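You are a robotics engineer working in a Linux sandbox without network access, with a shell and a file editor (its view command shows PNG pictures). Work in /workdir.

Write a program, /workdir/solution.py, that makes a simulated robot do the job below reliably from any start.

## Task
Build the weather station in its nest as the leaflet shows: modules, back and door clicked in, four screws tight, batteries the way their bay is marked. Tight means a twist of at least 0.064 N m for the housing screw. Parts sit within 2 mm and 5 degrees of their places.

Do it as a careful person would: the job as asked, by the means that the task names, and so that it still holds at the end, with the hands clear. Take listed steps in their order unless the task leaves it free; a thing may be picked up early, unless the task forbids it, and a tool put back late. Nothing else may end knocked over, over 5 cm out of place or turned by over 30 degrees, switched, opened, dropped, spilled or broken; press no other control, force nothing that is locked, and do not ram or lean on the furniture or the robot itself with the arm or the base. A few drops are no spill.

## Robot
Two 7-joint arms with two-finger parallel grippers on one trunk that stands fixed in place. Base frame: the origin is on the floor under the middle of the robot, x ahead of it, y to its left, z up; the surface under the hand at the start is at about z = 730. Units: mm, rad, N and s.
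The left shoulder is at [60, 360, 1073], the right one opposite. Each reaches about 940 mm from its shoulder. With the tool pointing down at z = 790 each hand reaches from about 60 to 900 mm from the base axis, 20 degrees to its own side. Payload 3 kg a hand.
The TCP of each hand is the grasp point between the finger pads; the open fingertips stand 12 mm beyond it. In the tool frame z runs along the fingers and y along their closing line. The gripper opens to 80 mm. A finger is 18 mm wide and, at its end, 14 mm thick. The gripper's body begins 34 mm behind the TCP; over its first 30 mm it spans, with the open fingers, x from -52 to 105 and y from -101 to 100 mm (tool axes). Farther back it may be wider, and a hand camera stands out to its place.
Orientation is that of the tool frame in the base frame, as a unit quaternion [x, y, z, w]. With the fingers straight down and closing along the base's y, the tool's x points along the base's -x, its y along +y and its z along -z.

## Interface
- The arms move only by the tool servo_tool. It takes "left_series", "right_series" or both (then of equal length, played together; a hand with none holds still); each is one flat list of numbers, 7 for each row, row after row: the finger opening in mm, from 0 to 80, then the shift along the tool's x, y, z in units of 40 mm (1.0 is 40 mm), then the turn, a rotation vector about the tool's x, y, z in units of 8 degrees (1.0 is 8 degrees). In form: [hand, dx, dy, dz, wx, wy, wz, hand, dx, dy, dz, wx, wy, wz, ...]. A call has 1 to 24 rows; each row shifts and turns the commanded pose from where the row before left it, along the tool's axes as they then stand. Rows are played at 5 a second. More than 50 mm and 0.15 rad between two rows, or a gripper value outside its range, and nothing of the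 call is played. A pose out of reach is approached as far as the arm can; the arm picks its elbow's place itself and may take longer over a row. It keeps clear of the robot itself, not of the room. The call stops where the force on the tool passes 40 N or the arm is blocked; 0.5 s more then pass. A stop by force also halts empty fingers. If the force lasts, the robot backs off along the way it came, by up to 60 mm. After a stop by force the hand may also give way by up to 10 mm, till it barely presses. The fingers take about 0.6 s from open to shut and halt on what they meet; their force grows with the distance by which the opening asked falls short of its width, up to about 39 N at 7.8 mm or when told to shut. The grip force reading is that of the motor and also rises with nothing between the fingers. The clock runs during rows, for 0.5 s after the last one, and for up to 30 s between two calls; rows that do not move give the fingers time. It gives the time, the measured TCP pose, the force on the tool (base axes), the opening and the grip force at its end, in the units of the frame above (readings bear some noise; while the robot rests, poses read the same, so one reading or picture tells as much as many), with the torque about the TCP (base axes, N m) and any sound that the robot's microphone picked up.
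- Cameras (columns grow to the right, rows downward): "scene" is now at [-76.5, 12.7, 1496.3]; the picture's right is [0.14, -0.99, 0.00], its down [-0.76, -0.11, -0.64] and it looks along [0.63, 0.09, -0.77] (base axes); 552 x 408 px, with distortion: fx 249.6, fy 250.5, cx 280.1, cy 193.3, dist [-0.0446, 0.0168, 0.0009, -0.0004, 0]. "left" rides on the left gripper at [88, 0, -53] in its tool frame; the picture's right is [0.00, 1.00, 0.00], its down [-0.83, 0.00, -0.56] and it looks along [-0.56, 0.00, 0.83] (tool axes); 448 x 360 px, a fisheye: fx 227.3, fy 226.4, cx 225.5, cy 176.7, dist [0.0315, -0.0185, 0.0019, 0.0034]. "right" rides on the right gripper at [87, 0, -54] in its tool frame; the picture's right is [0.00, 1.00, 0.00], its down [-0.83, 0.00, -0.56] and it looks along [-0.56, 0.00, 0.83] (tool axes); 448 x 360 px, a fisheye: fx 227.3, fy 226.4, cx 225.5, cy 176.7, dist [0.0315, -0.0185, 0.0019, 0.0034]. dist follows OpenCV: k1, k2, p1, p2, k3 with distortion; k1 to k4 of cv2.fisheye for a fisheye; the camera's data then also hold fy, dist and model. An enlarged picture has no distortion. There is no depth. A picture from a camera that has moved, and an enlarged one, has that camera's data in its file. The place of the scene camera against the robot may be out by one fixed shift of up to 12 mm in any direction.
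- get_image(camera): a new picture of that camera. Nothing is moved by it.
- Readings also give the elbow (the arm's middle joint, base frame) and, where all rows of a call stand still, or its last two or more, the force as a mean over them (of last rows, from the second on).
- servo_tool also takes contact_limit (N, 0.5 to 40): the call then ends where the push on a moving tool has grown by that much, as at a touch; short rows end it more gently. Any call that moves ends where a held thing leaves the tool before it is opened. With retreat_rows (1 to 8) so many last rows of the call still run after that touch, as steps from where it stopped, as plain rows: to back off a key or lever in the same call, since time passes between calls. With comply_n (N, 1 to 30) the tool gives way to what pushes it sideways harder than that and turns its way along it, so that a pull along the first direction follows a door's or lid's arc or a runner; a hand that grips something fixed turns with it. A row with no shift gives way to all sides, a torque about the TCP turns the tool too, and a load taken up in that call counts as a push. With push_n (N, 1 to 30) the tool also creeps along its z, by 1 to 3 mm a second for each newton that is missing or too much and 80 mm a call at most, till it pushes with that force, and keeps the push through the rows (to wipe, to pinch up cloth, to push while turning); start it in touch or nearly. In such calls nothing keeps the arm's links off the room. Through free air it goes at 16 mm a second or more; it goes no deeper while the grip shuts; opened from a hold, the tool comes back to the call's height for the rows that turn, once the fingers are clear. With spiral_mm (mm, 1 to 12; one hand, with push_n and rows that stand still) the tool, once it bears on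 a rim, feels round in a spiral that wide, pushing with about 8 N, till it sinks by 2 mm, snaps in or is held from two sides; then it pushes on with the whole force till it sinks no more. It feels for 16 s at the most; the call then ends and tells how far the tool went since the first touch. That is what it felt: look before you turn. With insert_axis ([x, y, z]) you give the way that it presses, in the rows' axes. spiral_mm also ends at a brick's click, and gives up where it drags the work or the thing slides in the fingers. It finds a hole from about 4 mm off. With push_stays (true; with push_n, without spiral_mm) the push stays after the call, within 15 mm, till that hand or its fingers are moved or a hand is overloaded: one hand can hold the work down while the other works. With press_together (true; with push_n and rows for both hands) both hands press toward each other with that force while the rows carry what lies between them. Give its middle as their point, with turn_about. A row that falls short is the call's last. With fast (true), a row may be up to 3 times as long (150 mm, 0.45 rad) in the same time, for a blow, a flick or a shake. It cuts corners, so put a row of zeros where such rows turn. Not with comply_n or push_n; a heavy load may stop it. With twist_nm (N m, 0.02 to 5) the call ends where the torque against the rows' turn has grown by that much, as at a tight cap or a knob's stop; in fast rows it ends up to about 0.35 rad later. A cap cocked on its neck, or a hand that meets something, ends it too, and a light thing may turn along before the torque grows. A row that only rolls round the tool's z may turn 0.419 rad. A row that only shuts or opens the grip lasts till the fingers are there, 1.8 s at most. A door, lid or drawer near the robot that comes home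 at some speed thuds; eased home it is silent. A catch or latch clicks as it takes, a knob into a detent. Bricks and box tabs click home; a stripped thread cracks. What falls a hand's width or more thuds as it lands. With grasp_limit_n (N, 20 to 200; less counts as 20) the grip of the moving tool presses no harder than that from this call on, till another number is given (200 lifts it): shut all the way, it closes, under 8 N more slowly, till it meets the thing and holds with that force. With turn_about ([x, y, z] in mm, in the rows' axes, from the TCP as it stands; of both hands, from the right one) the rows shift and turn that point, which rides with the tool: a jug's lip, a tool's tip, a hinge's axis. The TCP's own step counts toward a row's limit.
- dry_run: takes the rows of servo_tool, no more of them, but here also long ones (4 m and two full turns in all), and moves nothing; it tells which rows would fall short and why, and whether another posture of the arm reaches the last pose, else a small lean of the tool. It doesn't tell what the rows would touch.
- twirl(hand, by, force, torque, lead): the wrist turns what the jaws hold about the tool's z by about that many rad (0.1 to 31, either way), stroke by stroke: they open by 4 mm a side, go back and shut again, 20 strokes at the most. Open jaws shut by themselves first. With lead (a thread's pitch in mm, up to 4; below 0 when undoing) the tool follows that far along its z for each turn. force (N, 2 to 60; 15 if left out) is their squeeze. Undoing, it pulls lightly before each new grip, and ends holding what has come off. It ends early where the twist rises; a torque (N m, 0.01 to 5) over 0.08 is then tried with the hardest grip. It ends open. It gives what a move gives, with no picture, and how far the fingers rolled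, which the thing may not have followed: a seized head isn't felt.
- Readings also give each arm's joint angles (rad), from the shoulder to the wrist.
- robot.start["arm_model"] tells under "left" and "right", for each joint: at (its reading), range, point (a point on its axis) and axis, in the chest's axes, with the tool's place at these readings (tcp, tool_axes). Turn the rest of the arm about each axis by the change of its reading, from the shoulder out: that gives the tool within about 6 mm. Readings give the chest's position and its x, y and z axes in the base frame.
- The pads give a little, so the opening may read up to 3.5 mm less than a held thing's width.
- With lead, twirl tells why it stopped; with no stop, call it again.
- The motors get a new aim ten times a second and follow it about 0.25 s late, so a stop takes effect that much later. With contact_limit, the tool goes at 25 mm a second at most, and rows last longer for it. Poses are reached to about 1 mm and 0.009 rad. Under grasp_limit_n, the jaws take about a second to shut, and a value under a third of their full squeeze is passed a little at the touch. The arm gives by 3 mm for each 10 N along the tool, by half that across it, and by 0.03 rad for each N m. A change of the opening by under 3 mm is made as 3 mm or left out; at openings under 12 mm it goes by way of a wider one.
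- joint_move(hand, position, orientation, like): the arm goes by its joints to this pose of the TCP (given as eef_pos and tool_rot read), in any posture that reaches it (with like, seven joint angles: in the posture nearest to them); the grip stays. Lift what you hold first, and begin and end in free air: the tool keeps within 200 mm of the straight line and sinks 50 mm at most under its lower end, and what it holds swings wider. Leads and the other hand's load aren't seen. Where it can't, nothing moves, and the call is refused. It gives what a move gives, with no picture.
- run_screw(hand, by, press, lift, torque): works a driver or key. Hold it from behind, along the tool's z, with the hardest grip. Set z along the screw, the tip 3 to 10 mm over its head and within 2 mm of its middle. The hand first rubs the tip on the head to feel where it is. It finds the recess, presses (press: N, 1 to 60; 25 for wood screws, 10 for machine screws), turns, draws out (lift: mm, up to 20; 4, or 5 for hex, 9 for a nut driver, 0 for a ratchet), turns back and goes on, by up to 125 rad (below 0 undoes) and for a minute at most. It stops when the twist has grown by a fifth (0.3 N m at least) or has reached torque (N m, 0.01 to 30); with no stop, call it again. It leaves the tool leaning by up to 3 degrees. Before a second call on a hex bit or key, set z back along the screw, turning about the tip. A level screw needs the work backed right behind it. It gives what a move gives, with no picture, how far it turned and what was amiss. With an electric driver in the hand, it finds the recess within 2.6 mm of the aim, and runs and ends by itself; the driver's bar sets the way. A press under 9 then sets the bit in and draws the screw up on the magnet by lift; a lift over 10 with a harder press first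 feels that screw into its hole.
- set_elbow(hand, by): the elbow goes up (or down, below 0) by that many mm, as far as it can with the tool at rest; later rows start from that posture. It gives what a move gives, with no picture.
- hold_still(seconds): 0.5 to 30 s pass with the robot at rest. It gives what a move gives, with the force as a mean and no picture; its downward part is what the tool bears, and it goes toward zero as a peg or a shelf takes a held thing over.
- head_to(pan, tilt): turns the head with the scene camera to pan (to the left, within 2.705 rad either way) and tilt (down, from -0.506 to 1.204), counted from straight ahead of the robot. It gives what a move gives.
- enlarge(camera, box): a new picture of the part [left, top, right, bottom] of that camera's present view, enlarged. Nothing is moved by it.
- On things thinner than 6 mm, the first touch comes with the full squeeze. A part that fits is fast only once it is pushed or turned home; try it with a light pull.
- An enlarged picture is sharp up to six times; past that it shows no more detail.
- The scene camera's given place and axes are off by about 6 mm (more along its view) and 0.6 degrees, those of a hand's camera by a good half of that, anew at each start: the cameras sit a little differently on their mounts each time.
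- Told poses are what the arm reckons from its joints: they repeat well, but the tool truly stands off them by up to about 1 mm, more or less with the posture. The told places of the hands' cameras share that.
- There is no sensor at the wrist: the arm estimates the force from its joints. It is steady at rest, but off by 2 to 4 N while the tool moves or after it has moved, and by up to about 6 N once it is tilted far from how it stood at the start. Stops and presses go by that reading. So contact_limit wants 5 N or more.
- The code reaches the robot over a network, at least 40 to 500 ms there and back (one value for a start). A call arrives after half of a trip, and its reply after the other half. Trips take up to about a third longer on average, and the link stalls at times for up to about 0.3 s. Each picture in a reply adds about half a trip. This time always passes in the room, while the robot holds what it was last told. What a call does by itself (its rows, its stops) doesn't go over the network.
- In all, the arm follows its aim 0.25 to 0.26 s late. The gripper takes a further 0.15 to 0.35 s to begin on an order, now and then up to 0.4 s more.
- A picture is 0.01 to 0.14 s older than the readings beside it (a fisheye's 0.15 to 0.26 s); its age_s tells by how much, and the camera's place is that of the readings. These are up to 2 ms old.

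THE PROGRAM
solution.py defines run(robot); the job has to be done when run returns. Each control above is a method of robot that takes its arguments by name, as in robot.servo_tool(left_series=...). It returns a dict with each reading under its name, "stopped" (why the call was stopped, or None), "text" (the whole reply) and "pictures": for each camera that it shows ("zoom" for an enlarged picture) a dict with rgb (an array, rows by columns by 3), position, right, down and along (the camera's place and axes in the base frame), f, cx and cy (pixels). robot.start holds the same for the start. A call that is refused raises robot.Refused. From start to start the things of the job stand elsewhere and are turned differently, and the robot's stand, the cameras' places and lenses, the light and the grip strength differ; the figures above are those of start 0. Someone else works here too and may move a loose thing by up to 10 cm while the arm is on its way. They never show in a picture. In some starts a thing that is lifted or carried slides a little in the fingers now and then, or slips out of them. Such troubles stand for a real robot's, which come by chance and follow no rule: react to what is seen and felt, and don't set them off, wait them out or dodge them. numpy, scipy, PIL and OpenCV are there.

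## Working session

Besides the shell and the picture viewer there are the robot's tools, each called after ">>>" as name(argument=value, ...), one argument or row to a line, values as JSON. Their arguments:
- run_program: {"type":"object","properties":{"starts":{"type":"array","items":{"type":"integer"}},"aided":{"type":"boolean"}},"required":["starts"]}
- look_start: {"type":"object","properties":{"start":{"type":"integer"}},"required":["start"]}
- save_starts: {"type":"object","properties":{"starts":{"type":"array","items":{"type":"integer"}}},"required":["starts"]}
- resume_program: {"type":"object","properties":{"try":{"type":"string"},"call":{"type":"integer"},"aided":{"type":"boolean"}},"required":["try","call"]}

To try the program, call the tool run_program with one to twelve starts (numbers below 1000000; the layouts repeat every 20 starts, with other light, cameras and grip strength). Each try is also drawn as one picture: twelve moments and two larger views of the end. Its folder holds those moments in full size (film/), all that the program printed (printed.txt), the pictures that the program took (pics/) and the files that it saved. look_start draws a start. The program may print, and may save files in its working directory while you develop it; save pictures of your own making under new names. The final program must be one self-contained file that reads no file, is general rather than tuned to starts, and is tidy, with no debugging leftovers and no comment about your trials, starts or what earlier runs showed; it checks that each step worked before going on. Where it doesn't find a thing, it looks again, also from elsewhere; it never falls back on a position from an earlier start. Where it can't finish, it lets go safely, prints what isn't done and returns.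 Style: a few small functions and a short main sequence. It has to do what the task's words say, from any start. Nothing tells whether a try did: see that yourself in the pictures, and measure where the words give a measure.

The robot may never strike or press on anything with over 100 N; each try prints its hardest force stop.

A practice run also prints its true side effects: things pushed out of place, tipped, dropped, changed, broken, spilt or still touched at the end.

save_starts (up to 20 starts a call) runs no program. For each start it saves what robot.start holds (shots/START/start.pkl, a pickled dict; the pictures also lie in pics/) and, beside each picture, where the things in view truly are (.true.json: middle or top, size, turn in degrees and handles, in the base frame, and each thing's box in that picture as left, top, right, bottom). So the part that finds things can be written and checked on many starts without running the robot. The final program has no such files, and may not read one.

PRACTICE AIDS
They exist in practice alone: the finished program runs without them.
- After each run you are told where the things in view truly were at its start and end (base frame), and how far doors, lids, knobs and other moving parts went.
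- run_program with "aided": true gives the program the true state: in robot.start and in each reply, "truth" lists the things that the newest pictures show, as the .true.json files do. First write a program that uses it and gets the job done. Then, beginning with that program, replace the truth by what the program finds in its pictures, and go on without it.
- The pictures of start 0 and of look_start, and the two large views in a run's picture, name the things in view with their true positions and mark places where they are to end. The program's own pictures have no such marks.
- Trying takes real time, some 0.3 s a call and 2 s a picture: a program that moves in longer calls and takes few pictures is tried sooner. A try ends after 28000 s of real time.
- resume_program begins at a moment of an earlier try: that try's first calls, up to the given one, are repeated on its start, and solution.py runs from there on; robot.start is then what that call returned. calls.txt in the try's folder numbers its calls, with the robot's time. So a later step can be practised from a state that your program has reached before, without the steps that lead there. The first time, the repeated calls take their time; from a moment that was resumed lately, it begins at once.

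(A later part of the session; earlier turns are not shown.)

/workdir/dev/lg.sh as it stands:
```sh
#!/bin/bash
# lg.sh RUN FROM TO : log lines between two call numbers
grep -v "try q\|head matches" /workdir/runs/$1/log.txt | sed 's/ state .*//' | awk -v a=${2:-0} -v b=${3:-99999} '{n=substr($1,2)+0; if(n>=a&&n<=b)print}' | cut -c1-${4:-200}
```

>>> run_program(
  starts=[701,704,705,706,707,709,710,717,722,728,735,736],
  aided=true,
)

```text
start 701: the program ran to its end; ended at 2348 s after 1503 calls; force stops 0; side effects: none; picture: runs/072_start701/film.png
truly, at the start (base frame, mm): display glass middle [516.0, 350.0, 747.0], turned -90.0 degrees; backlight panel middle [600.0, 350.0, 747.0], turned -90.0 degrees; speaker middle [590.0, -265.0, 745.0], turned 125.0 degrees; main board middle [718.0, -195.0, 752.0], turned -90.0 degrees; key block middle [623.0, -225.0, 749.0], turned -90.0 degrees; radio module middle [516.0, -68.0, 745.0], turned 117.0 degrees; pressure module middle [794.0, -195.0, 737.0], turned 163.0 degrees; station back housing middle [718.0, 355.0, 750.0], turned -90.0 degrees; housing screw middle [533.0, -6.0, 741.0], turned -132.0 degrees; housing screw middle [545.0, 82.0, 741.0], turned 90.0 degrees; battery door middle [533.0, -160.0, 749.0], turned -90.0 degrees; black and copper battery middle [603.0, -329.0, 745.0], turned 155.0 degrees; black and copper battery middle [725.0, -62.0, 745.0], turned 65.0 degrees; screw rack middle [518.0, 150.0, 743.0], turned 0.0 degrees; station front housing middle [618.0, 75.0, 761.0], turned -90.0 degrees; assembly nest middle [618.0, 75.0, 746.0], turned -90.0 degrees
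truly, at the end (base frame, mm): display glass middle [618.0, 89.0, 750.0], turned -90.0 degrees; backlight panel middle [618.0, 89.0, 753.0], turned -90.0 degrees; speaker middle [618.0, -23.0, 756.0], turned 59.0 degrees; main board middle [618.0, 71.0, 763.0], turned -90.0 degrees; key block middle [617.0, 72.0, 770.0], turned -90.0 degrees; radio module middle [618.0, 43.0, 766.0], turned -89.0 degrees; pressure module middle [618.0, 15.0, 765.0], turned -89.0 degrees; station back housing middle [618.0, 74.0, 768.0], turned -90.0 degrees; housing screw middle [636.0, 180.0, 776.0], turned -122.0 degrees; housing screw middle [600.0, 180.0, 776.0], turned -56.0 degrees; housing screw middle [646.0, -22.0, 776.0], turned -53.0 degrees; battery door middle [618.0, 141.0, 781.0], turned -90.0 degrees; black and copper battery middle [608.0, 141.0, 771.0], turned -90.0 degrees; black and copper battery middle [627.0, 141.0, 771.0], turned -89.0 degrees; glass rest middle [558.0, 350.0, 742.0], turned -90.0 degrees; battery cradle middle [523.0, -265.0, 742.0], turned -90.0 degrees
#1502 k15 The weather station is built.
#1503 k15 real 2549 s, cpu 187 s, sim 2348 s

start 704: the program ran to its end; ended at 2793 s after 1822 calls; force stops 0; side effects: none; picture: runs/072_start704/film.png
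truly, at the start (base frame, mm): display glass middle [566.0, 250.0, 747.0], turned -90.0 degrees; backlight panel middle [650.0, 250.0, 747.0], turned -90.0 degrees; speaker middle [673.0, -385.0, 745.0], turned -90.0 degrees; main board middle [768.0, -295.0, 752.0], turned -90.0 degrees; key block middle [644.0, -337.0, 749.0], turned -179.0 degrees; radio module middle [799.0, -1.0, 745.0], turned -24.0 degrees; pressure module middle [781.0, -404.0, 744.0], turned 37.0 degrees; station back housing middle [768.0, 255.0, 750.0], turned -90.0 degrees; housing screw middle [575.0, -119.0, 741.0], turned 160.0 degrees; housing screw middle [556.0, -32.0, 741.0], turned -139.0 degrees; housing screw middle [571.0, -85.0, 741.0], turned 108.0 degrees; housing screw middle [554.0, -55.0, 741.0], turned 147.0 degrees; battery door middle [583.0, -260.0, 749.0], turned -90.0 degrees; black and copper battery middle [706.0, -259.0, 745.0], turned 107.0 degrees; black and copper battery middle [584.0, -423.0, 745.0], turned 148.0 degrees; glass rest middle [608.0, 250.0, 742.0], turned -90.0 degrees
truly, at the end (base frame, mm): display glass middle [667.0, -11.0, 750.0], turned -90.0 degrees; backlight panel middle [667.0, -11.0, 753.0], turned -90.0 degrees; speaker middle [667.0, -123.0, 756.0], turned -178.0 degrees; main board middle [666.0, -29.0, 763.0], turned -90.0 degrees; key block middle [666.0, -28.0, 770.0], turned -90.0 degrees; radio module middle [666.0, -57.0, 766.0], turned -91.0 degrees; pressure module middle [666.0, -85.0, 765.0], turned 0.0 degrees; station back housing middle [667.0, -26.0, 768.0], turned -90.0 degrees; housing screw middle [695.0, -122.0, 776.0], turned 166.0 degrees; housing screw middle [649.0, 80.0, 776.0], turned -65.0 degrees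; housing screw middle [639.0, -122.0, 776.0], turned 112.0 degrees; housing screw middle [685.0, 80.0, 776.0], turned 122.0 degrees; battery door middle [667.0, 41.0, 781.0], turned -90.0 degrees; black and copper battery middle [676.0, 41.0, 771.0], turned -91.0 degrees; battery cradle middle [573.0, -365.0, 742.0], turned -90.0 degrees; cover rest middle [583.0, -260.0, 742.0], turned -90.0 degrees
#936 k10 Trying again: the fingers have no room at the screw.
#961 k10 Trying again: the fingers have no room at the screw.
#1742 k15 Trying again: the station is not back in its place.
#1821 k15 The weather station is built.
#1822 k15 real 2877 s, cpu 196 s, sim 2793 s

start 705: the program ran to its end; ended at 3324 s after 2011 calls; force stops 0; side effects: none; picture: runs/072_start705/film.png
truly, at the start (base frame, mm): display glass middle [566.0, 200.0, 747.0], turned -90.0 degrees; backlight panel middle [650.0, 200.0, 747.0], turned -90.0 degrees; speaker middle [701.0, -419.0, 745.0], turned 100.0 degrees; main board middle [768.0, -345.0, 752.0], turned -90.0 degrees; key block middle [673.0, -375.0, 749.0], turned -90.0 degrees; radio module middle [806.0, -80.0, 745.0], turned -81.0 degrees; pressure module middle [629.0, -497.0, 736.0], turned -70.0 degrees; station back housing middle [830.0, 264.0, 748.0], turned 176.0 degrees; housing screw middle [568.0, 51.0, 750.0], turned -90.0 degrees; housing screw middle [558.0, -147.0, 741.0], turned 116.0 degrees; housing screw middle [564.0, -108.0, 741.0], turned 177.0 degrees; housing screw middle [592.0, -4.0, 741.0], turned -112.0 degrees; battery door middle [583.0, -310.0, 749.0], turned -90.0 degrees; black and copper battery middle [633.0, -320.0, 745.0], turned -115.0 degrees; black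 and copper battery middle [524.0, -315.0, 745.0], turned 122.0 degrees; station front housing middle [668.0, -75.0, 761.0], turned -90.0 degrees
truly, at the end (base frame, mm): display glass middle [668.0, -60.0, 750.0], turned -90.0 degrees; backlight panel middle [668.0, -60.0, 753.0], turned -90.0 degrees; speaker middle [669.0, -172.0, 756.0], turned 16.0 degrees; main board middle [668.0, -78.0, 763.0], turned -90.0 degrees; key block middle [669.0, -77.0, 770.0], turned -90.0 degrees; radio module middle [668.0, -106.0, 766.0], turned -90.0 degrees; pressure module middle [668.0, -134.0, 765.0], turned -90.0 degrees; station back housing middle [668.0, -76.0, 768.0], turned -90.0 degrees; housing screw middle [640.0, -172.0, 776.0], turned -82.0 degrees; housing screw middle [650.0, 30.0, 776.0], turned 110.0 degrees; housing screw middle [686.0, 30.0, 776.0], turned -88.0 degrees; housing screw middle [696.0, -172.0, 776.0], turned 126.0 degrees; battery door middle [668.0, -9.0, 781.0], turned -90.0 degrees; black and copper battery middle [678.0, -9.0, 771.0], turned -91.0 degrees; black and copper battery middle [659.0, -9.0, 770.0], turned -90.0 degrees; battery cradle middle [573.0, -415.0, 742.0], turned -90.0 degrees
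#499 k5 Trying again: the radio module was not gripped.
#976 k9 Trying again: the right hand was stopped: stopped in row 5 (right hand): the held thing left the tool; the commanded pose is now the measured one.
#997 k9 Trying again: the fingers have no room at the screw.
#2010 k15 The weather station is built.
#2011 k15 real 3348 s, cpu 303 s, sim 3324 s

start 706: the program ran to its end; ended at 2515 s after 1551 calls; force stops 0; side effects: none; picture: runs/072_start706/film.png
truly, at the start (base frame, mm): display glass middle [516.0, 250.0, 747.0], turned -90.0 degrees; backlight panel middle [600.0, 250.0, 747.0], turned -90.0 degrees; speaker middle [646.0, -362.0, 745.0], turned 107.0 degrees; main board middle [718.0, -295.0, 752.0], turned -90.0 degrees; key block middle [602.0, -357.0, 749.0], turned -32.0 degrees; radio module middle [785.0, -270.0, 743.0], turned 140.0 degrees; pressure module middle [430.0, -394.0, 744.0], turned 147.0 degrees; station back housing middle [718.0, 255.0, 750.0], turned -90.0 degrees; battery door middle [533.0, -260.0, 749.0], turned -90.0 degrees; black and copper battery middle [734.0, -152.0, 745.0], turned -158.0 degrees; black and copper battery middle [577.0, -465.0, 737.0], turned 128.0 degrees; screw rack middle [518.0, 50.0, 743.0], turned 0.0 degrees; cross screwdriver middle [468.0, -110.0, 753.0], turned -90.0 degrees; battery cradle middle [523.0, -365.0, 742.0], turned -90.0 degrees; cover rest middle [533.0, -260.0, 742.0], turned -90.0 degrees; station front housing middle [618.0, -25.0, 761.0], turned -90.0 degrees
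truly, at the end (base frame, mm): display glass middle [618.0, -9.0, 750.0], turned -90.0 degrees; backlight panel middle [618.0, -9.0, 753.0], turned -90.0 degrees; speaker middle [619.0, -121.0, 756.0], turned 60.0 degrees; main board middle [619.0, -26.0, 763.0], turned -90.0 degrees; key block middle [619.0, -26.0, 770.0], turned 90.0 degrees; radio module middle [619.0, -54.0, 766.0], turned -90.0 degrees; pressure module middle [619.0, -82.0, 765.0], turned -89.0 degrees; station back housing middle [619.0, -24.0, 768.0], turned -90.0 degrees; housing screw middle [637.0, 82.0, 776.0], turned -84.0 degrees; housing screw middle [601.0, 82.0, 776.0], turned -98.0 degrees; battery door middle [619.0, 43.0, 781.0], turned -90.0 degrees; black and copper battery middle [609.0, 43.0, 770.0], turned -90.0 degrees; black and copper battery middle [628.0, 43.0, 770.0], turned -90.0 degrees; battery cradle middle [523.0, -365.0, 742.0], turned -90.0 degrees; blue plug middle [674.0, -500.0, 736.0], turned 0.0 degrees; cover rest middle [533.0, -260.0, 742.0], turned -90.0 degrees
#727 k8 Trying again: the fingers have no room at the screw.
#1550 k15 The weather station is built.
#1551 k15 real 2640 s, cpu 192 s, sim 2515 s

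start 707: the program ran to its end; ended at 2669 s after 1619 calls; force stops 0; side effects: none; picture: runs/072_start707/film.png
truly, at the start (base frame, mm): display glass middle [516.0, 350.0, 747.0], turned -90.0 degrees; backlight panel middle [600.0, 350.0, 747.0], turned -90.0 degrees; speaker middle [623.0, -285.0, 745.0], turned -90.0 degrees; main board middle [718.0, -195.0, 752.0], turned -90.0 degrees; key block middle [623.0, -225.0, 749.0], turned -90.0 degrees; radio module middle [762.0, 93.0, 745.0], turned -33.0 degrees; pressure module middle [772.0, -27.0, 744.0], turned 145.0 degrees; station back housing middle [718.0, 355.0, 750.0], turned -90.0 degrees; housing screw middle [534.0, 15.0, 741.0], turned -140.0 degrees; housing screw middle [514.0, 59.0, 741.0], turned -99.0 degrees; housing screw middle [506.0, 11.0, 741.0], turned 174.0 degrees; housing screw middle [543.0, 142.0, 741.0], turned 167.0 degrees; battery door middle [533.0, -160.0, 749.0], turned -90.0 degrees; black and copper battery middle [455.0, -287.0, 745.0], turned 121.0 degrees; black and copper battery middle [445.0, -218.0, 745.0], turned 9.0 degrees; cover rest middle [533.0, -160.0, 742.0], turned -90.0 degrees
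truly, at the end (base frame, mm): display glass middle [618.0, 91.0, 750.0], turned -90.0 degrees; backlight panel middle [618.0, 91.0, 753.0], turned -90.0 degrees; speaker middle [619.0, -22.0, 756.0], turned -156.0 degrees; main board middle [618.0, 72.0, 763.0], turned -90.0 degrees; key block middle [618.0, 73.0, 770.0], turned -90.0 degrees; radio module middle [618.0, 44.0, 766.0], turned -89.0 degrees; station back housing middle [618.0, 75.0, 768.0], turned -90.0 degrees; housing screw middle [636.0, 181.0, 776.0], turned -97.0 degrees; housing screw middle [600.0, 181.0, 776.0], turned 109.0 degrees; battery door middle [618.0, 142.0, 781.0], turned -90.0 degrees; black and copper battery middle [609.0, 142.0, 770.0], turned -91.0 degrees; black and copper battery middle [627.0, 142.0, 770.0], turned -90.0 degrees; glass rest middle [561.0, 351.0, 742.0], turned -90.0 degrees; battery cradle middle [523.0, -265.0, 742.0], turned -90.0 degrees; shield roof middle [695.0, 548.0, 738.0], turned -90.0 degrees; blue plug middle [674.0, -400.0, 736.0], turned 0.0 degrees
#1618 k15 The weather station is built.
#1619 k15 real 2817 s, cpu 201 s, sim 2669 s

start 709: the program ran to its end; ended at 2862 s after 1840 calls; force stops 0; side effects: none; picture: runs/072_start709/film.png
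truly, at the start (base frame, mm): display glass middle [466.0, 200.0, 747.0], turned -90.0 degrees; backlight panel middle [550.0, 200.0, 747.0], turned -90.0 degrees; speaker middle [590.0, -437.0, 745.0], turned 44.0 degrees; main board middle [668.0, -345.0, 752.0], turned -90.0 degrees; key block middle [573.0, -375.0, 749.0], turned -90.0 degrees; radio module middle [639.0, -243.0, 745.0], turned 51.0 degrees; pressure module middle [702.0, -70.0, 744.0], turned -157.0 degrees; station back housing middle [668.0, 205.0, 750.0], turned -90.0 degrees; housing screw middle [468.0, 51.0, 750.0], turned -90.0 degrees; housing screw middle [470.0, -82.0, 741.0], turned -68.0 degrees; housing screw middle [479.0, -137.0, 741.0], turned -100.0 degrees; housing screw middle [495.0, -57.0, 741.0], turned -118.0 degrees; battery door middle [483.0, -310.0, 749.0], turned -90.0 degrees; black and copper battery middle [417.0, -324.0, 745.0], turned 68.0 degrees; black and copper battery middle [411.0, -402.0, 745.0], turned -148.0 degrees; cover rest middle [483.0, -310.0, 742.0], turned -90.0 degrees
truly, at the end (base frame, mm): display glass middle [568.0, -60.0, 750.0], turned -90.0 degrees; backlight panel middle [568.0, -60.0, 753.0], turned -90.0 degrees; speaker middle [568.0, -172.0, 756.0], turned 8.0 degrees; main board middle [568.0, -78.0, 763.0], turned -90.0 degrees; key block middle [568.0, -78.0, 770.0], turned -90.0 degrees; radio module middle [568.0, -106.0, 766.0], turned -90.0 degrees; pressure module middle [568.0, -134.0, 765.0], turned -90.0 degrees; station back housing middle [568.0, -76.0, 768.0], turned -90.0 degrees; housing screw middle [587.0, 30.0, 776.0], turned -86.0 degrees; housing screw middle [551.0, 30.0, 776.0], turned -107.0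 degrees; battery door middle [568.0, -9.0, 781.0], turned -90.0 degrees; black and copper battery middle [577.0, -9.0, 770.0], turned -90.0 degrees; black and copper battery middle [559.0, -9.0, 770.0], turned -91.0 degrees; battery cradle middle [473.0, -415.0, 742.0], turned -90.0 degrees; cover rest middle [483.0, -310.0, 742.0], turned -90.0 degrees; blue plug middle [624.0, -550.0, 736.0], turned 0.0 degrees
#275 k2 Trying again: the right hand was stopped: stopped in row 2 (right hand): the held thing left the tool; the commanded pose is now the measured one.
#649 k7 Trying again: the back has slid in the fingers.
#682 k7 Trying again: the back is not fast in its seat.
#799 k8 Trying again: the fingers have no room at the screw.
#830 k8 Trying again: the fingers have no room at the screw.
#857 k8 Trying again: the fingers have no room at the screw.
#882 k8 Trying again: the fingers have no room at the screw.
#910 k8 Trying again: the fingers have no room at the screw.
#1395 k12 Trying again: the right hand was stopped: stopped in row 4 (right hand): the held thing left the tool; the commanded pose is now the measured one.
#1643 k13 Trying again: the right hand was stopped: stopped in row 4 (right hand): the held thing left the tool; the commanded pose is now the measured one.
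#1839 k15 The weather station is built.
#1840 k15 real 2977 s, cpu 247 s, sim 2862 s

start 710: the program ran to its end; ended at 4702 s after 2386 calls; force stops 0; side effects: none; picture: runs/072_start710/film.png
truly, at the start (base frame, mm): display glass middle [516.0, 200.0, 747.0], turned -90.0 degrees; backlight panel middle [600.0, 200.0, 747.0], turned -90.0 degrees; speaker middle [638.0, -421.0, 745.0], turned 41.0 degrees; main board middle [718.0, -345.0, 752.0], turned -90.0 degrees; key block middle [623.0, -375.0, 749.0], turned -90.0 degrees; radio module middle [640.0, -478.0, 745.0], turned 89.0 degrees; pressure module middle [735.0, -178.0, 744.0], turned -56.0 degrees; station back housing middle [718.0, 205.0, 750.0], turned -90.0 degrees; housing screw middle [518.0, 51.0, 750.0], turned -90.0 degrees; housing screw middle [529.0, -196.0, 741.0], turned -114.0 degrees; housing screw middle [518.0, -17.0, 750.0], turned -90.0 degrees; housing screw middle [539.0, -103.0, 741.0], turned -126.0 degrees; battery door middle [533.0, -310.0, 749.0], turned -90.0 degrees; black and copper battery middle [455.0, -294.0, 745.0], turned 8.0 degrees; black and copper battery middle [583.0, -474.0, 745.0], turned 163.0 degrees; station front housing middle [618.0, -75.0, 761.0], turned -90.0 degrees
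truly, at the end (base frame, mm): display glass middle [618.0, -60.0, 750.0], turned -89.0 degrees; backlight panel middle [618.0, -60.0, 753.0], turned -89.0 degrees; speaker middle [619.0, -171.0, 756.0], turned -49.0 degrees; main board middle [618.0, -77.0, 763.0], turned -89.0 degrees; key block middle [617.0, -76.0, 770.0], turned -89.0 degrees; radio module middle [618.0, -105.0, 766.0], turned -89.0 degrees; pressure module middle [618.0, -133.0, 765.0], turned 0.0 degrees; station back housing middle [618.0, -74.0, 768.0], turned -89.0 degrees; housing screw middle [635.0, 32.0, 776.0], turned -67.0 degrees; housing screw middle [647.0, -170.0, 776.0], turned -83.0 degrees; housing screw middle [599.0, 32.0, 776.0], turned -1.0 degrees; housing screw middle [591.0, -170.0, 776.0], turned -20.0 degrees; battery door middle [617.0, -7.0, 781.0], turned -90.0 degrees; black and copper battery middle [626.0, -7.0, 770.0], turned -90.0 degrees; black and copper battery middle [608.0, -7.0, 770.0], turned -90.0 degrees; battery cradle middle [523.0, -415.0, 742.0], turned -90.0 degrees
#1108 k12 Trying again: the right hand was stopped: stopped in row 4 (right hand): the held thing left the tool; the commanded pose is now the measured one.
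#1268 k12 Trying again: the screwdriver has slid in the fingers.
#1366 k12 Trying again: the screwdriver has slid in the fingers.
#1457 k12 Trying again: the station is not where it was.
#1757 k14 Trying again: the right hand was stopped: stopped in row 2 (right hand): the held thing left the tool; the commanded pose is now the measured one.
#1786 k14 Trying again: the fingers have no room at the battery door.
#1812 k14 Trying again: the fingers have no room at the battery door.
#1838 k14 Trying again: the fingers have no room at the battery door.
#1865 k14 Trying again: the fingers have no room at the battery door.
#1910 k14 Trying again: the fingers have no room at the battery door.
#1936 k14 Trying again: the fingers have no room at the battery door.
#1963 k14 Trying again: the fingers have no room at the battery door.
#2007 k14 Trying again: the fingers have no room at the battery door.
#2031 k14 Trying again: the fingers have no room at the battery door.
#2057 k14 Trying again: the fingers have no room at the battery door.
#2102 k14 Trying again: the fingers have no room at the battery door.
#2129 k14 Trying again: the fingers have no room at the battery door.
#2155 k14 Trying again: the fingers have no room at the battery door.
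#2200 k14 Trying again: the fingers have no room at the battery door.
#2226 k14 Trying again: the fingers have no room at the battery door.
#2252 k14 Trying again: the fingers have no room at the battery door.
#2385 k15 The weather station is built.
#2386 k15 real 4450 s, cpu 418 s, sim 4702 s

start 717: the program ran to its end; ended at 5003 s after 2078 calls; force stops 1, the hardest at 40 N; side effects: wx driver on the floor; picture: runs/072_start717/film.png
truly, at the start (base frame, mm): display glass middle [516.0, 400.0, 747.0], turned -90.0 degrees; backlight panel middle [600.0, 400.0, 747.0], turned -90.0 degrees; speaker middle [623.0, -235.0, 745.0], turned -90.0 degrees; main board middle [718.0, -145.0, 752.0], turned -90.0 degrees; key block middle [603.0, -191.0, 749.0], turned -126.0 degrees; radio module middle [724.0, 158.0, 745.0], turned 54.0 degrees; pressure module middle [547.0, -29.0, 744.0], turned -121.0 degrees; station back housing middle [718.0, 405.0, 750.0], turned -90.0 degrees; housing screw middle [516.0, 54.0, 741.0], turned -67.0 degrees; housing screw middle [544.0, 207.0, 741.0], turned -92.0 degrees; housing screw middle [518.0, 183.0, 750.0], turned -90.0 degrees; housing screw middle [538.0, 59.0, 741.0], turned 81.0 degrees; battery door middle [533.0, -110.0, 749.0], turned -90.0 degrees; black and copper battery middle [466.0, -246.0, 745.0], turned 132.0 degrees; black and copper battery middle [465.0, -142.0, 745.0], turned 109.0 degrees; battery cradle middle [523.0, -215.0, 742.0], turned -90.0 degrees
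truly, at the end (base frame, mm): display glass middle [617.0, 138.0, 750.0], turned -90.0 degrees; backlight panel middle [617.0, 138.0, 753.0], turned -90.0 degrees; speaker middle [618.0, 27.0, 756.0], turned -148.0 degrees; main board middle [617.0, 121.0, 763.0], turned -90.0 degrees; key block middle [617.0, 122.0, 770.0], turned -90.0 degrees; radio module middle [617.0, 93.0, 766.0], turned -90.0 degrees; pressure module middle [617.0, 65.0, 765.0], turned -90.0 degrees; station back housing middle [617.0, 124.0, 768.0], turned -90.0 degrees; housing screw middle [646.0, 28.0, 777.0], turned 75.0 degrees; housing screw middle [590.0, 27.0, 777.0], turned 158.0 degrees; battery door middle [533.0, -110.0, 749.0], turned -90.0 degrees; black and copper battery middle [466.0, -246.0, 745.0], turned 132.0 degrees; black and copper battery middle [465.0, -142.0, 745.0], turned 109.0 degrees; cover rest middle [533.0, -110.0, 742.0], turned -90.0 degrees; battery cradle middle [523.0, -215.0, 742.0], turned -90.0 degrees; station front housing middle [617.0, 124.0, 761.0], turned -90.0 degrees
#668 k8 Trying again: the screw is no longer where it was.
#699 k8 Trying again: the left hand was stopped: stopped in row 2 (left hand): the held thing left the tool; the commanded pose is now the measured one.
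#1173 k12 Trying again: the right hand was stopped: stopped in row 5 (right hand): the held thing left the tool; the commanded pose is now the measured one.
#1662 k12 Trying again: the right hand was stopped: stopped in row 3 (right hand): the force on the tool passed its limit at 40 N (the readings are from after the stop); the commanded pose is now the measured one.
#2079 k12 dev cap
#2079 k12 real 4240 s, cpu 888 s, sim 5003 s

start 722: the program ran to its end; ended at 2691 s after 1704 calls; force stops 1, the hardest at 40 N; side effects: none; picture: runs/072_start722/film.png
truly, at the start (base frame, mm): display glass middle [416.0, 300.0, 747.0], turned -90.0 degrees; backlight panel middle [500.0, 300.0, 747.0], turned -90.0 degrees; speaker middle [506.0, -340.0, 745.0], turned 28.0 degrees; main board middle [618.0, -245.0, 752.0], turned -90.0 degrees; key block middle [531.0, -260.0, 749.0], turned -80.0 degrees; radio module middle [406.0, -400.0, 741.0], turned 5.0 degrees; pressure module middle [374.0, -392.0, 737.0], turned -179.0 degrees; station back housing middle [670.0, 335.0, 747.0], turned 8.0 degrees; housing screw middle [436.0, -50.0, 741.0], turned 97.0 degrees; housing screw middle [418.0, 117.0, 750.0], turned -90.0 degrees; housing screw middle [442.0, 31.0, 741.0], turned 162.0 degrees; housing screw middle [411.0, -52.0, 741.0], turned -157.0 degrees; battery door middle [433.0, -210.0, 749.0], turned -90.0 degrees; black and copper battery middle [665.0, -108.0, 745.0], turned 3.0 degrees; black and copper battery middle [355.0, -204.0, 745.0], turned -46.0 degrees; glass rest middle [458.0, 300.0, 742.0], turned -90.0 degrees
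truly, at the end (base frame, mm): display glass middle [518.0, 39.0, 750.0], turned -90.0 degrees; backlight panel middle [518.0, 39.0, 753.0], turned -90.0 degrees; speaker middle [518.0, -73.0, 756.0], turned -28.0 degrees; main board middle [518.0, 21.0, 763.0], turned -90.0 degrees; key block middle [518.0, 22.0, 770.0], turned -90.0 degrees; radio module middle [518.0, -7.0, 766.0], turned -90.0 degrees; station back housing middle [518.0, 24.0, 768.0], turned -90.0 degrees; housing screw middle [536.0, 130.0, 776.0], turned -52.0 degrees; housing screw middle [490.0, -72.0, 776.0], turned -98.0 degrees; housing screw middle [500.0, 130.0, 776.0], turned 84.0 degrees; housing screw middle [546.0, -72.0, 776.0], turned -9.0 degrees; battery door middle [518.0, 91.0, 781.0], turned -90.0 degrees; black and copper battery middle [509.0, 91.0, 770.0], turned -91.0 degrees; battery cradle middle [423.0, -315.0, 742.0], turned -90.0 degrees; blue plug middle [574.0, -450.0, 736.0], turned 0.0 degrees; spacer middle [584.0, 600.0, 743.0], turned -90.0 degrees
#134 k0 Trying again: the left hand was stopped: stopped in row 4 (left hand): the held thing left the tool; the commanded pose is now the measured one.
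#1211 k11 Trying again: the fingers have no room at the screw.
#1703 k15 The weather station is built.
#1704 k15 real 2816 s, cpu 206 s, sim 2690 s

start 728: the program ran to its end; ended at 2921 s after 1962 calls; force stops 1, the hardest at 40 N; side effects: none; picture: runs/072_start728/film.png
truly, at the start (base frame, mm): display glass middle [566.0, 200.0, 747.0], turned -90.0 degrees; backlight panel middle [650.0, 200.0, 747.0], turned -90.0 degrees; speaker middle [702.0, -443.0, 745.0], turned -71.0 degrees; main board middle [768.0, -345.0, 752.0], turned -90.0 degrees; key block middle [644.0, -380.0, 749.0], turned -76.0 degrees; radio module middle [799.0, -105.0, 745.0], turned 54.0 degrees; pressure module middle [506.0, -499.0, 737.0], turned 100.0 degrees; station back housing middle [768.0, 205.0, 750.0], turned -90.0 degrees; battery door middle [583.0, -310.0, 749.0], turned -90.0 degrees; black and copper battery middle [509.0, -356.0, 745.0], turned -130.0 degrees; black and copper battery middle [711.0, -389.0, 745.0], turned -88.0 degrees; cover rest middle [583.0, -310.0, 742.0], turned -90.0 degrees; battery cradle middle [573.0, -415.0, 742.0], turned -90.0 degrees; screw rack middle [568.0, 0.0, 743.0], turned 0.0 degrees; glass rest middle [608.0, 200.0, 742.0], turned -90.0 degrees; cross screwdriver middle [518.0, -160.0, 753.0], turned -90.0 degrees
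truly, at the end (base frame, mm): display glass middle [668.0, -61.0, 750.0], turned -90.0 degrees; backlight panel middle [668.0, -60.0, 753.0], turned -90.0 degrees; speaker middle [668.0, -173.0, 756.0], turned -167.0 degrees; main board middle [668.0, -79.0, 763.0], turned -90.0 degrees; key block middle [668.0, -78.0, 770.0], turned -90.0 degrees; radio module middle [668.0, -107.0, 766.0], turned -90.0 degrees; pressure module middle [668.0, -135.0, 765.0], turned 90.0 degrees; station back housing middle [668.0, -76.0, 768.0], turned -90.0 degrees; housing screw middle [686.0, 30.0, 776.0], turned -99.0 degrees; housing screw middle [650.0, 30.0, 776.0], turned -86.0 degrees; battery door middle [668.0, -9.0, 781.0], turned -90.0 degrees; black and copper battery middle [677.0, -9.0, 771.0], turned -90.0 degrees; black and copper battery middle [659.0, -9.0, 771.0], turned -90.0 degrees; battery cradle middle [573.0, -415.0, 742.0], turned -90.0 degrees; cover rest middle [583.0, -310.0, 742.0], turned -90.0 degrees; blue plug middle [724.0, -550.0, 736.0], turned 0.0 degrees
#1501 k12 Trying again: the fingers have no room at the battery.
#1656 k12 Trying again: the battery can't be brought to lie well.
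#1961 k15 The weather station is built.
#1962 k15 real 3006 s, cpu 266 s, sim 2921 s

start 735: the program ran to its end; ended at 2716 s after 1476 calls; force stops 0; side effects: none; picture: runs/072_start735/film.png
truly, at the start (base frame, mm): display glass middle [566.0, 300.0, 747.0], turned -90.0 degrees; backlight panel middle [650.0, 300.0, 747.0], turned -90.0 degrees; speaker middle [673.0, -335.0, 745.0], turned -90.0 degrees; main board middle [768.0, -245.0, 752.0], turned -90.0 degrees; key block middle [636.0, -296.0, 749.0], turned 171.0 degrees; radio module middle [607.0, -375.0, 745.0], turned 125.0 degrees; pressure module middle [499.0, -188.0, 744.0], turned -148.0 degrees; station back housing middle [794.0, 277.0, 750.0], turned -91.0 degrees; battery door middle [583.0, -210.0, 749.0], turned -90.0 degrees; black and copper battery middle [694.0, -181.0, 745.0], turned 5.0 degrees; black and copper battery middle [657.0, -415.0, 737.0], turned -23.0 degrees; screw rack middle [568.0, 100.0, 743.0], turned 0.0 degrees; cover rest middle [583.0, -210.0, 742.0], turned -90.0 degrees; battery cradle middle [573.0, -315.0, 742.0], turned -90.0 degrees; cross screwdriver middle [518.0, -60.0, 753.0], turned -90.0 degrees; station front housing middle [668.0, 25.0, 761.0], turned -90.0 degrees
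truly, at the end (base frame, mm): display glass middle [668.0, 40.0, 750.0], turned -90.0 degrees; backlight panel middle [668.0, 40.0, 753.0], turned -90.0 degrees; speaker middle [667.0, -72.0, 756.0], turned -104.0 degrees; main board middle [668.0, 22.0, 763.0], turned -90.0 degrees; key block middle [668.0, 23.0, 770.0], turned -90.0 degrees; radio module middle [668.0, -6.0, 766.0], turned -91.0 degrees; pressure module middle [668.0, -34.0, 765.0], turned -90.0 degrees; station back housing middle [668.0, 25.0, 768.0], turned -90.0 degrees; housing screw middle [686.0, 131.0, 776.0], turned -80.0 degrees; housing screw middle [650.0, 131.0, 776.0], turned 110.0 degrees; battery door middle [668.0, 92.0, 781.0], turned -90.0 degrees; black and copper battery middle [659.0, 92.0, 771.0], turned -91.0 degrees; black and copper battery middle [677.0, 92.0, 770.0], turned -90.0 degrees; battery cradle middle [573.0, -315.0, 742.0], turned -90.0 degrees; glass rest middle [608.0, 300.0, 742.0], turned -90.0 degrees; blue plug middle [724.0, -450.0, 736.0], turned 0.0 degrees
#688 k8 Trying again: the screw was not gripped.
#1475 k15 The weather station is built.
#1476 k15 real 2691 s, cpu 168 s, sim 2716 s

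start 736: the program ran to its end; ended at 2543 s after 1739 calls; force stops 0; side effects: none; picture: runs/072_start736/film.png
truly, at the start (base frame, mm): display glass middle [466.0, 250.0, 747.0], turned -90.0 degrees; backlight panel middle [550.0, 250.0, 747.0], turned -90.0 degrees; speaker middle [597.0, -380.0, 745.0], turned -175.0 degrees; main board middle [668.0, -295.0, 752.0], turned -90.0 degrees; key block middle [573.0, -325.0, 749.0], turned -90.0 degrees; radio module middle [722.0, -115.0, 745.0], turned 0.0 degrees; pressure module middle [673.0, -52.0, 744.0], turned -39.0 degrees; station back housing middle [668.0, 255.0, 750.0], turned -90.0 degrees; housing screw middle [492.0, 92.0, 741.0], turned 128.0 degrees; housing screw middle [483.0, -65.0, 741.0], turned -43.0 degrees; housing screw middle [475.0, -97.0, 741.0], turned 106.0 degrees; housing screw middle [454.0, -70.0, 741.0], turned 161.0 degrees; battery door middle [483.0, -260.0, 749.0], turned -90.0 degrees; black and copper battery middle [621.0, -433.0, 745.0], turned 49.0 degrees; black and copper battery middle [584.0, -236.0, 745.0], turned -55.0 degrees; cover rest middle [483.0, -260.0, 742.0], turned -90.0 degrees
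truly, at the end (base frame, mm): display glass middle [568.0, -8.0, 750.0], turned -90.0 degrees; backlight panel middle [568.0, -8.0, 753.0], turned -90.0 degrees; speaker middle [568.0, -120.0, 756.0], turned 100.0 degrees; main board middle [568.0, -26.0, 763.0], turned -90.0 degrees; key block middle [568.0, -26.0, 770.0], turned -90.0 degrees; radio module middle [568.0, -54.0, 766.0], turned -90.0 degrees; pressure module middle [568.0, -82.0, 765.0], turned 90.0 degrees; station back housing middle [568.0, -24.0, 768.0], turned -90.0 degrees; housing screw middle [586.0, 82.0, 776.0], turned 100.0 degrees; housing screw middle [540.0, -120.0, 776.0], turned 72.0 degrees; housing screw middle [596.0, -120.0, 776.0], turned 129.0 degrees; housing screw middle [550.0, 82.0, 776.0], turned -82.0 degrees; battery door middle [568.0, 43.0, 781.0], turned 90.0 degrees; black and copper battery middle [577.0, 43.0, 770.0], turned -90.0 degrees; black and copper battery middle [559.0, 43.0, 771.0], turned -90.0 degrees; battery cradle middle [473.0, -365.0, 742.0], turned -90.0 degrees
#1579 k14 Trying again: the fingers have no room at the battery door.
#1609 k14 Trying again: the right hand was stopped: stopped in row 2 (right hand): the held thing left the tool; the commanded pose is now the measured one.
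#1738 k15 The weather station is built.
#1739 k15 real 2761 s, cpu 211 s, sim 2543 s
```

```bash
cd /workdir; dev/lg.sh 072_start717 1125 1215 200 | grep -v "hand matches" | head -24; echo; dev/lg.sh 072_start717 1640 1670 200 | grep -v "hand matches" | head -12; grep -n "thud" runs/072_start717/log.txt | cut -c1-200; sed -n 1160,1180p runs/072_start717/calls.txt | tr '\n' ';'
```

```text
#1134 1856s     joint_move left  [379.3, 519.2, 950.2] F [-0.7, 1.7, -0.7] T [-0.22, -0.1, -0.04] 
#1144 1873s   identify left DRIVER s0.00 q0.71 [466.6 -60.7 743.9] lean[-86.9   0.6] yaw-170.2 TRUE d=[-0.7  0.7 -3.7] yaw-90.0 tilt0
#1144 1873s   identify left DRIVER s0.26 q0.71 [466.6 -60.7 743.9] lean[-86.9   0.6] yaw-170.5 TRUE d=[-0.7  0.7 -3.7] yaw-90.0 tilt0
#1144 1873s  TAKE screwdriver pass right pitch 0 placer left twist 1 stretch 513 open 39 cost 0.6 crowd 0.00
#1154 1893s   fit take DRIVER q0.79 moved [ 0.1 -0.  -0.1] [0.6 0.3 0.1] [466.9 -60.6 742.7] lean[-86.4   0.5] yaw-170.1 TRUE d=[-0.5  0.7 -3.8] yaw-90.0 tilt0
#1169 1912s   lower right left -0.1 err [ 0.1  0.5 -0.1] [ 0.2 -0.1 -0. ] [465.5  65.6 750.9] lean[ 0.2 -0.1] yaw90 F [-0.1, -2.1, -0.2]
#1170 1914s   gripped right screwdriver pass w 27.7 slip [0.1 0.  0. ] [-0.  -0.4  0. ]
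#1172 1915s   fit check_load DRIVER q0.91 moved [-0.1  0.2 -0.1] [-0.   1.1  0. ]
#1172 1915s     slip [0.2 0.2 0.4] [-0.   0.6  0. ] w 27.7 TRUE d=[-0.2  0.8 -4.5] yaw-90.0 tilt5
#1173 1917s     servo_tool right  [506.7, 66.1, 930.5] F [-0.9, -1.9, -1.7] T [0.11, -0.04, -0.12] stopped in row 5 (right hand): the held thing left the tool; the commanded pose is now the measured o
#1173 1917s PRINT Trying again: the right hand was stopped: stopped in row 5 (right hand): the held thing left the tool; the commanded pose is now the measured one.
#1174 1918s     servo_tool right  [506.7, 66.0, 930.5] F [-0.8, -1.8, -1.6] T [0.12, -0.06, -0.12] heard: thud
#1186 1944s   identify left DRIVER s0.10 q0.09 [552.2 202.4 751.8] lean[80.  15.8] yaw14.2 
#1194 1961s   identify left DRIVER s0.08 q0.09 [555.5 214.5 757.3] lean[83.3  8.7] yaw5.4 
#1215 2004s   identify right DRIVER s0.10 q0.06 [ 469.6 -274.6  742.5] lean[-82.   29.5] yaw160.5 

#1645 2936s   identify right DRIVER s0.06 q0.04 [ 370.2 -172.6  764. ] lean[-29.6  86.8] yaw90.8 
#1653 2953s   identify right DRIVER s0.06 q0.01 [463.4 -65.1 772.6] lean[-37.9  77.7] yaw116.0 
#1662 2977s     servo_tool right  [777.1, -41.3, 813.8] F [1.6, 0.1, -3.9] T [-0.02, 0.12, 0.0] stops so far: 1, the hardest at 40 N | stopped in row 3 (right hand): the force on the tool passed its l
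#1662 2977s PRINT Trying again: the right hand was stopped: stopped in row 3 (right hand): the force on the tool passed its limit at 40 N (the readings are from after the stop); the commanded pose is 
524:#1174 1918s     servo_tool right  [506.7, 66.0, 930.5] F [-0.8, -1.8, -1.6] T [0.12, -0.06, -0.12] heard: thud
1160 1901.3 s servo_tool;1161 1902.5 s servo_tool;1162 1903.7 s servo_tool;1163 1904.9 s servo_tool;1164 1906.1 s servo_tool;1165 1907.3 s servo_tool;1166 1908.5 s servo_tool;1167 1909.7 s servo_tool;1168 1910.9 s servo_tool;1169 1912.1 s servo_tool;1170 1913.5 s servo_tool;1171 1915.1 s servo_tool;1172 1915.4 s enlarge;1173 1917.4 s servo_tool;1174 1918.4 s servo_tool;1175 1919.6 s servo_tool;1176 1924.0 s servo_tool;1177 1927.8 s servo_tool;1178 1928.1 s enlarge;1179 1935.8 s servo_tool;1180 1936.1 s enlarge;
```

```bash
cd /workdir && dev/lg.sh 072_start710 1745 2330 190 | grep -v "hand matches\|identify\|MOUNT\|PRINT\|joint_move" | cut -c1-175 | head -64
```

```text
#1755 3509s   lower right left 0.3 err [-0.2 -0.9  0.3] [-0.1  0.2  0.1] [ 532.6 -310.2  759.1] lean[-0.1  0.2] yaw0 F [-0.4, 1.7, -0.6]
#1756 3511s   gripped right battery door shift w 57.7 slip [-0.1  0.   0.3] [0.  1.6 0. ]
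#1757 3512s     servo_tool right  [533.1, -310.9, 795.4] F [-0.6, 0.6, 1.1] T [-0.19, -0.05, -0.02] stopped in row 2 (right hand): the held thing left the tool; the commanded 
#1768 3534s  TAKE battery door fit right pitch 0 placer None twist 34 stretch 509 open 13 cost 10.0 crowd 0.29
#1773 3544s   fit take DOOR q0.32 moved [-0.4  1.3 -1.4] [0.2 1.4 1.1] [ 602.1 -125.1  775. ] lean[-4.5 12.2] yaw13.8 TRUE d=[ 69.8 196.1  28.9] yaw-90.0 tilt0
#1786 3562s   lower right left 2.7 err [ 0.4 -0.6  2.7] [-0.2  0.1 -0.1] [ 603.1 -125.5  792.2] lean[-0.2  0.1] yaw104 F [0.6, 0.1, 1.2]
#1795 3584s  TAKE battery door fit right pitch 0 placer None twist 26 stretch 541 open 13 cost 10.3 crowd 0.31
#1800 3593s   fit take DOOR q0.38 moved [-0.  -0.6  0.7] [-0.9  2.7  0.9] [577.  -14.3 771.1] lean[-2.5 16.6] yaw15.5 TRUE d=[ 44.8 306.8  25. ] yaw-90.0 tilt0
#1812 3610s   lower right left 5.8 err [ 0.4 -0.4  6.2] [ 0.2 -0.6 -0. ] [578.2 -14.5 791.8] lean[ 0.2 -0.6] yaw106 F [-0.8, -1.5, 5.3]
#1821 3634s  TAKE battery door fit right pitch 0 placer None twist 26 stretch 542 open 13 cost 13.3 crowd 0.31
#1826 3644s   fit take DOOR q0.37 moved [-0.1 -1.   1.8] [1.1 0.1 0.7] [577.6 -13.8 771.9] lean[-0.2 14. ] yaw15.6 TRUE d=[ 45.3 307.2  25.8] yaw-90.0 tilt0
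#1838 3660s   lower right left 5.4 err [-0.5 -0.2  5.7] [0.2 0.  0. ] [577.8 -13.9 792.1] lean[0.2 0. ] yaw106 F [-2.6, -2.1, 2.9]
#1848 3688s  TAKE battery door fit right pitch 0 placer None twist 26 stretch 542 open 13 cost 16.3 crowd 0.31
#1853 3698s   fit take DOOR q0.29 moved [-0.5 -1.2  1.3] [1.3 0.3 2.2] [577.  -14.1 771.2] lean[-0.5 14.1] yaw16.9 TRUE d=[ 44.7 307.   25.1] yaw-90.0 tilt0
#1865 3714s   lower right left 6.0 err [0.3 0.  6.3] [0.1 0.1 0.3] [578. -14. 792.] lean[0.1 0.1] yaw107 F [-1.7, 0.9, 3.3]
#1883 3750s   lower right left 5.6 err [-0.   0.3  6. ] [-0.1 -0.1  0.2] [578.4 -13.8 792.1] lean[-0.1 -0.1] yaw79 F [-1.1, -1.7, 3.3]
#1884 3755s     servo_tool right 6 [573.8, -15.8, 790.9] F [-0.8, -1.0, 3.8] T [0.0, 0.08, 0.21] 
#1885 3756s   DRAGGED [578.4 -14.1 774.1] [-6.1 -1.6  0. ]
#1893 3778s  TAKE battery door fit right pitch 0 placer None twist 26 stretch 541 open 13 cost 9.8 crowd 0.27
#1898 3788s   fit take DOOR q0.33 moved [-0.5 -0.7  1.2] [-0.9  2.1  2.2] [576.5 -13.8 771.5] lean[-2.2 15.2] yaw16.9 TRUE d=[ 44.3 307.3  25.4] yaw-90.0 tilt0
#1910 3804s   lower right left 5.8 err [0.6 0.2 6.1] [-0.  -0.  -0.3] [577.8 -13.4 792.1] lean[0. 0.] yaw107 F [-0.2, -0.5, 2.6]
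#1919 3828s  TAKE battery door fit right pitch 0 placer None twist 26 stretch 543 open 13 cost 13.3 crowd 0.31
#1924 3837s   fit take DOOR q0.40 moved [-0.4 -1.   1.9] [-1.  -0.2 -0. ] [577.6 -13.4 771. ] lean[-1.9 13.4] yaw14.6 TRUE d=[ 45.2 307.7  25. ] yaw-90.0 tilt0
#1936 3854s   lower right left 6.1 err [ 0.9 -0.2  6.6] [ 0.3 -0.2 -0.3] [579.1 -13.5 792.1] lean[ 0.3 -0.2] yaw104 F [-0.4, -1.5, 2.8]
#1945 3880s  TAKE battery door fit right pitch 0 placer None twist 26 stretch 542 open 13 cost 16.3 crowd 0.31
#1950 3890s   fit take DOOR q0.34 moved [-0.6 -0.5  2.1] [0.6 1.4 2.9] [576.7 -12.8 772. ] lean[-1.2 15.2] yaw17.5 TRUE d=[ 44.5 308.3  25.9] yaw-90.0 tilt0
#1963 3907s   lower right left 4.6 err [ 0.5 -0.2  5.2] [ 0.  -0.3 -0.1] [577.9 -12.9 791.7] lean[ 0.  -0.3] yaw107 F [-0.4, -1.3, 6.0]
#1980 3941s   lower right left 9.7 err [ 0.  -0.5 10.4] [-0.2  0.  -0.1] [577.5 -12.3 791.9] lean[-0.2  0. ] yaw79 F [-3.7, 0.2, 5.6]
#1981 3946s     servo_tool right 6 [573.4, -13.8, 791.3] F [-1.7, -0.4, 4.9] T [0.1, -0.17, 0.13] 
#1982 3948s   DRAGGED [577.4 -11.8 769.6] [-5.8 -1.5  0. ]
#1991 3971s  TAKE battery door fit right pitch 0 placer None twist 26 stretch 541 open 13 cost 12.0 crowd 0.48
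#1996 3981s   fit take DOOR q0.44 moved [-0.1 -1.6  0.6] [-1.5  5.6  0.5] [574.7 -14.1 767.4] lean[-6.4 29.3] yaw15.1 TRUE d=[ 43.1 307.3  21. ] yaw-90.0 tilt0
#2007 3997s   lower right left 9.8 err [ 0.1  0.3 10.2] [ 0.3 -0.   0. ] [576.1 -13.5 791.8] lean[ 0.3 -0. ] yaw105 F [-1.2, -0.3, 4.6]
#2016 4020s  TAKE battery door fit right pitch 0 placer None twist 26 stretch 541 open 13 cost 15.3 crowd 0.51
#2021 4030s   fit take DOOR q0.31 moved [-0.9 -1.4 -1.1] [-2.6  4.6  2.1] [574.3 -14.2 765.9] lean[-7.4 27.6] yaw-163.3 TRUE d=[ 42.7 307.2  19.5] yaw-90.0 tilt0
#2031 4044s   lower right left 11.7 err [-0.1  0.  12.1] [-0.  -0.3 -0.3] [575.5 -13.8 792.2] lean[-0.  -0.3] yaw106 F [0.2, -1.3, 2.4]
#2040 4066s  TAKE battery door fit right pitch 0 placer None twist 26 stretch 541 open 13 cost 16.3 crowd 0.31
#2045 4075s   fit take DOOR q0.33 moved [-0.5 -1.1  1.6] [-1.1  1.1  2.3] [576.2 -13.6 771.1] lean[-2.8 14.7] yaw17.0 TRUE d=[ 44.  307.5  25. ] yaw-90.0 tilt0
#2057 4092s   lower right left 6.1 err [ 0.3 -0.   6.5] [-0.1 -0.2  0. ] [577.2 -13.5 792.1] lean[-0.1 -0.2] yaw107 F [-0.3, -2.2, 3.2]
#2075 4125s   lower right left 7.3 err [0.5 0.2 7.7] [ 0.1 -0.2  0.1] [578.4 -11.7 791.5] lean[ 0.1 -0.2] yaw79 F [-1.2, 0.8, 4.9]
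#2076 4130s     servo_tool right 6 [573.9, -13.6, 790.9] F [1.0, -1.1, 4.4] T [-0.24, -0.45, 0.01] 
#2077 4131s   DRAGGED [577.9 -11.9 771.9] [-6.2 -1.6  0. ]
#2087 4155s  TAKE battery door fit right pitch 0 placer None twist 26 stretch 542 open 13 cost 11.7 crowd 0.46
#2092 4165s   fit take DOOR q0.46 moved [-0.7 -1.  -1.2] [-1.7  4.5  0.6] [574.8 -13.7 764.6] lean[-6.4 27.8] yaw15.2 TRUE d=[ 43.2 307.6  18.2] yaw-90.0 tilt0
#2102 4180s   lower right left 12.6 err [-0.1  0.  12.9] [ 0.1 -0.2  0.1] [576.  -13.4 791.7] lean[ 0.1 -0.2] yaw105 F [-1.1, -2.1, 3.7]
#2111 4202s  TAKE battery door fit right pitch 0 placer None twist 26 stretch 542 open 13 cost 13.3 crowd 0.31
#2116 4211s   fit take DOOR q0.35 moved [-0.5 -0.7  2.1] [0.3 1.2 2.5] [576.6 -12.9 772.4] lean[-1.6 15.3] yaw17.3 TRUE d=[ 44.4 308.1  26.3] yaw-90.0 tilt0
#2129 4230s   lower right left 4.3 err [0.2 0.4 4.7] [ 0.  -0.2 -0. ] [577.5 -12.5 791.6] lean[ 0.  -0.2] yaw107 F [-2.8, -2.1, 8.8]
#2138 4252s  TAKE battery door fit right pitch 0 placer None twist 26 stretch 542 open 13 cost 16.3 crowd 0.31
#2143 4260s   fit take DOOR q0.43 moved [ 0.  -0.8  0.4] [-1.5 -0.8 -0.1] [577.7 -13.  770.2] lean[-2.7 13. ] yaw14.3 TRUE d=[ 45.3 308.2  24.1] yaw-90.0 tilt0
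#2155 4277s   lower right left 6.5 err [ 0.  -0.1  6.9] [ 0.1 -0.1 -0.3] [578.3 -12.9 791.6] lean[ 0.1 -0.1] yaw104 F [-3.7, -0.7, 6.3]
#2173 4310s   lower right left 6.5 err [-0.1  0.1  7.3] [-0.2 -0.1  0.4] [578.1 -11.7 792. ] lean[-0.2 -0.1] yaw79 F [-1.6, 1.4, 1.1]
#2174 4315s     servo_tool right 6 [576.9, -12.9, 792.6] F [5.1, 1.1, 6.7] T [-0.15, -0.25, 0.05] 
#2176 4318s   DRAGGED [578.2 -11.9 772.7] [-6.4 -1.6  0. ]
#2185 4341s  TAKE battery door fit right pitch 0 placer None twist 26 stretch 541 open 13 cost 11.6 crowd 0.44
#2190 4351s   fit take DOOR q0.37 moved [-1.1 -1.2 -0.7] [-2.3  4.9  1.7] [574.3 -14.1 765.6] lean[-7.6 28.1] yaw16.1 TRUE d=[ 42.7 307.2  19.2] yaw-90.0 tilt0
#2200 4365s   lower right left 11.9 err [-0.4  0.4 12.4] [-0.  -0.   0.2] [575.1 -13.4 792.2] lean[0. 0.] yaw106 F [-0.7, 0.0, 2.6]
#2209 4387s  TAKE battery door fit right pitch 0 placer None twist 26 stretch 542 open 13 cost 13.3 crowd 0.31
#2214 4397s   fit take DOOR q0.34 moved [-0.6 -1.   1.9] [0.1 1.1 0.7] [576.4 -13.4 771.4] lean[-1.2 14.4] yaw15.6 TRUE d=[ 44.1 307.7  25.3] yaw-90.0 tilt0
#2226 4414s   lower right left 5.9 err [0.3 0.3 6.3] [-0.3  0.  -0.1] [577.4 -13.  792.2] lean[-0.3  0. ] yaw106 F [-1.6, 1.4, 1.3]
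#2235 4436s  TAKE battery door fit right pitch 0 placer None twist 26 stretch 542 open 13 cost 16.3 crowd 0.31
#2240 4446s   fit take DOOR q0.33 moved [-1.1 -0.7  1.9] [1.4 0.6 3. ] [575.9 -13.1 771.6] lean[ 0.2 14.1] yaw18.1 TRUE d=[ 43.7 307.9  25.5] yaw-90.0 tilt0
#2252 4463s   lower right left 5.6 err [0.4 0.6 5.9] [-0.3  0.   0.1] [577.  -12.5 792. ] lean[-0.3  0. ] yaw108 F [-1.9, -1.4, 3.0]
#2269 4496s   lower right left 9.7 err [ 0.3  0.5 10.3] [-0.3 -0.2 -0.4] [577.3 -11.7 791.9] lean[-0.3 -0.2] yaw79 F [1.1, -1.1, 4.7]
```

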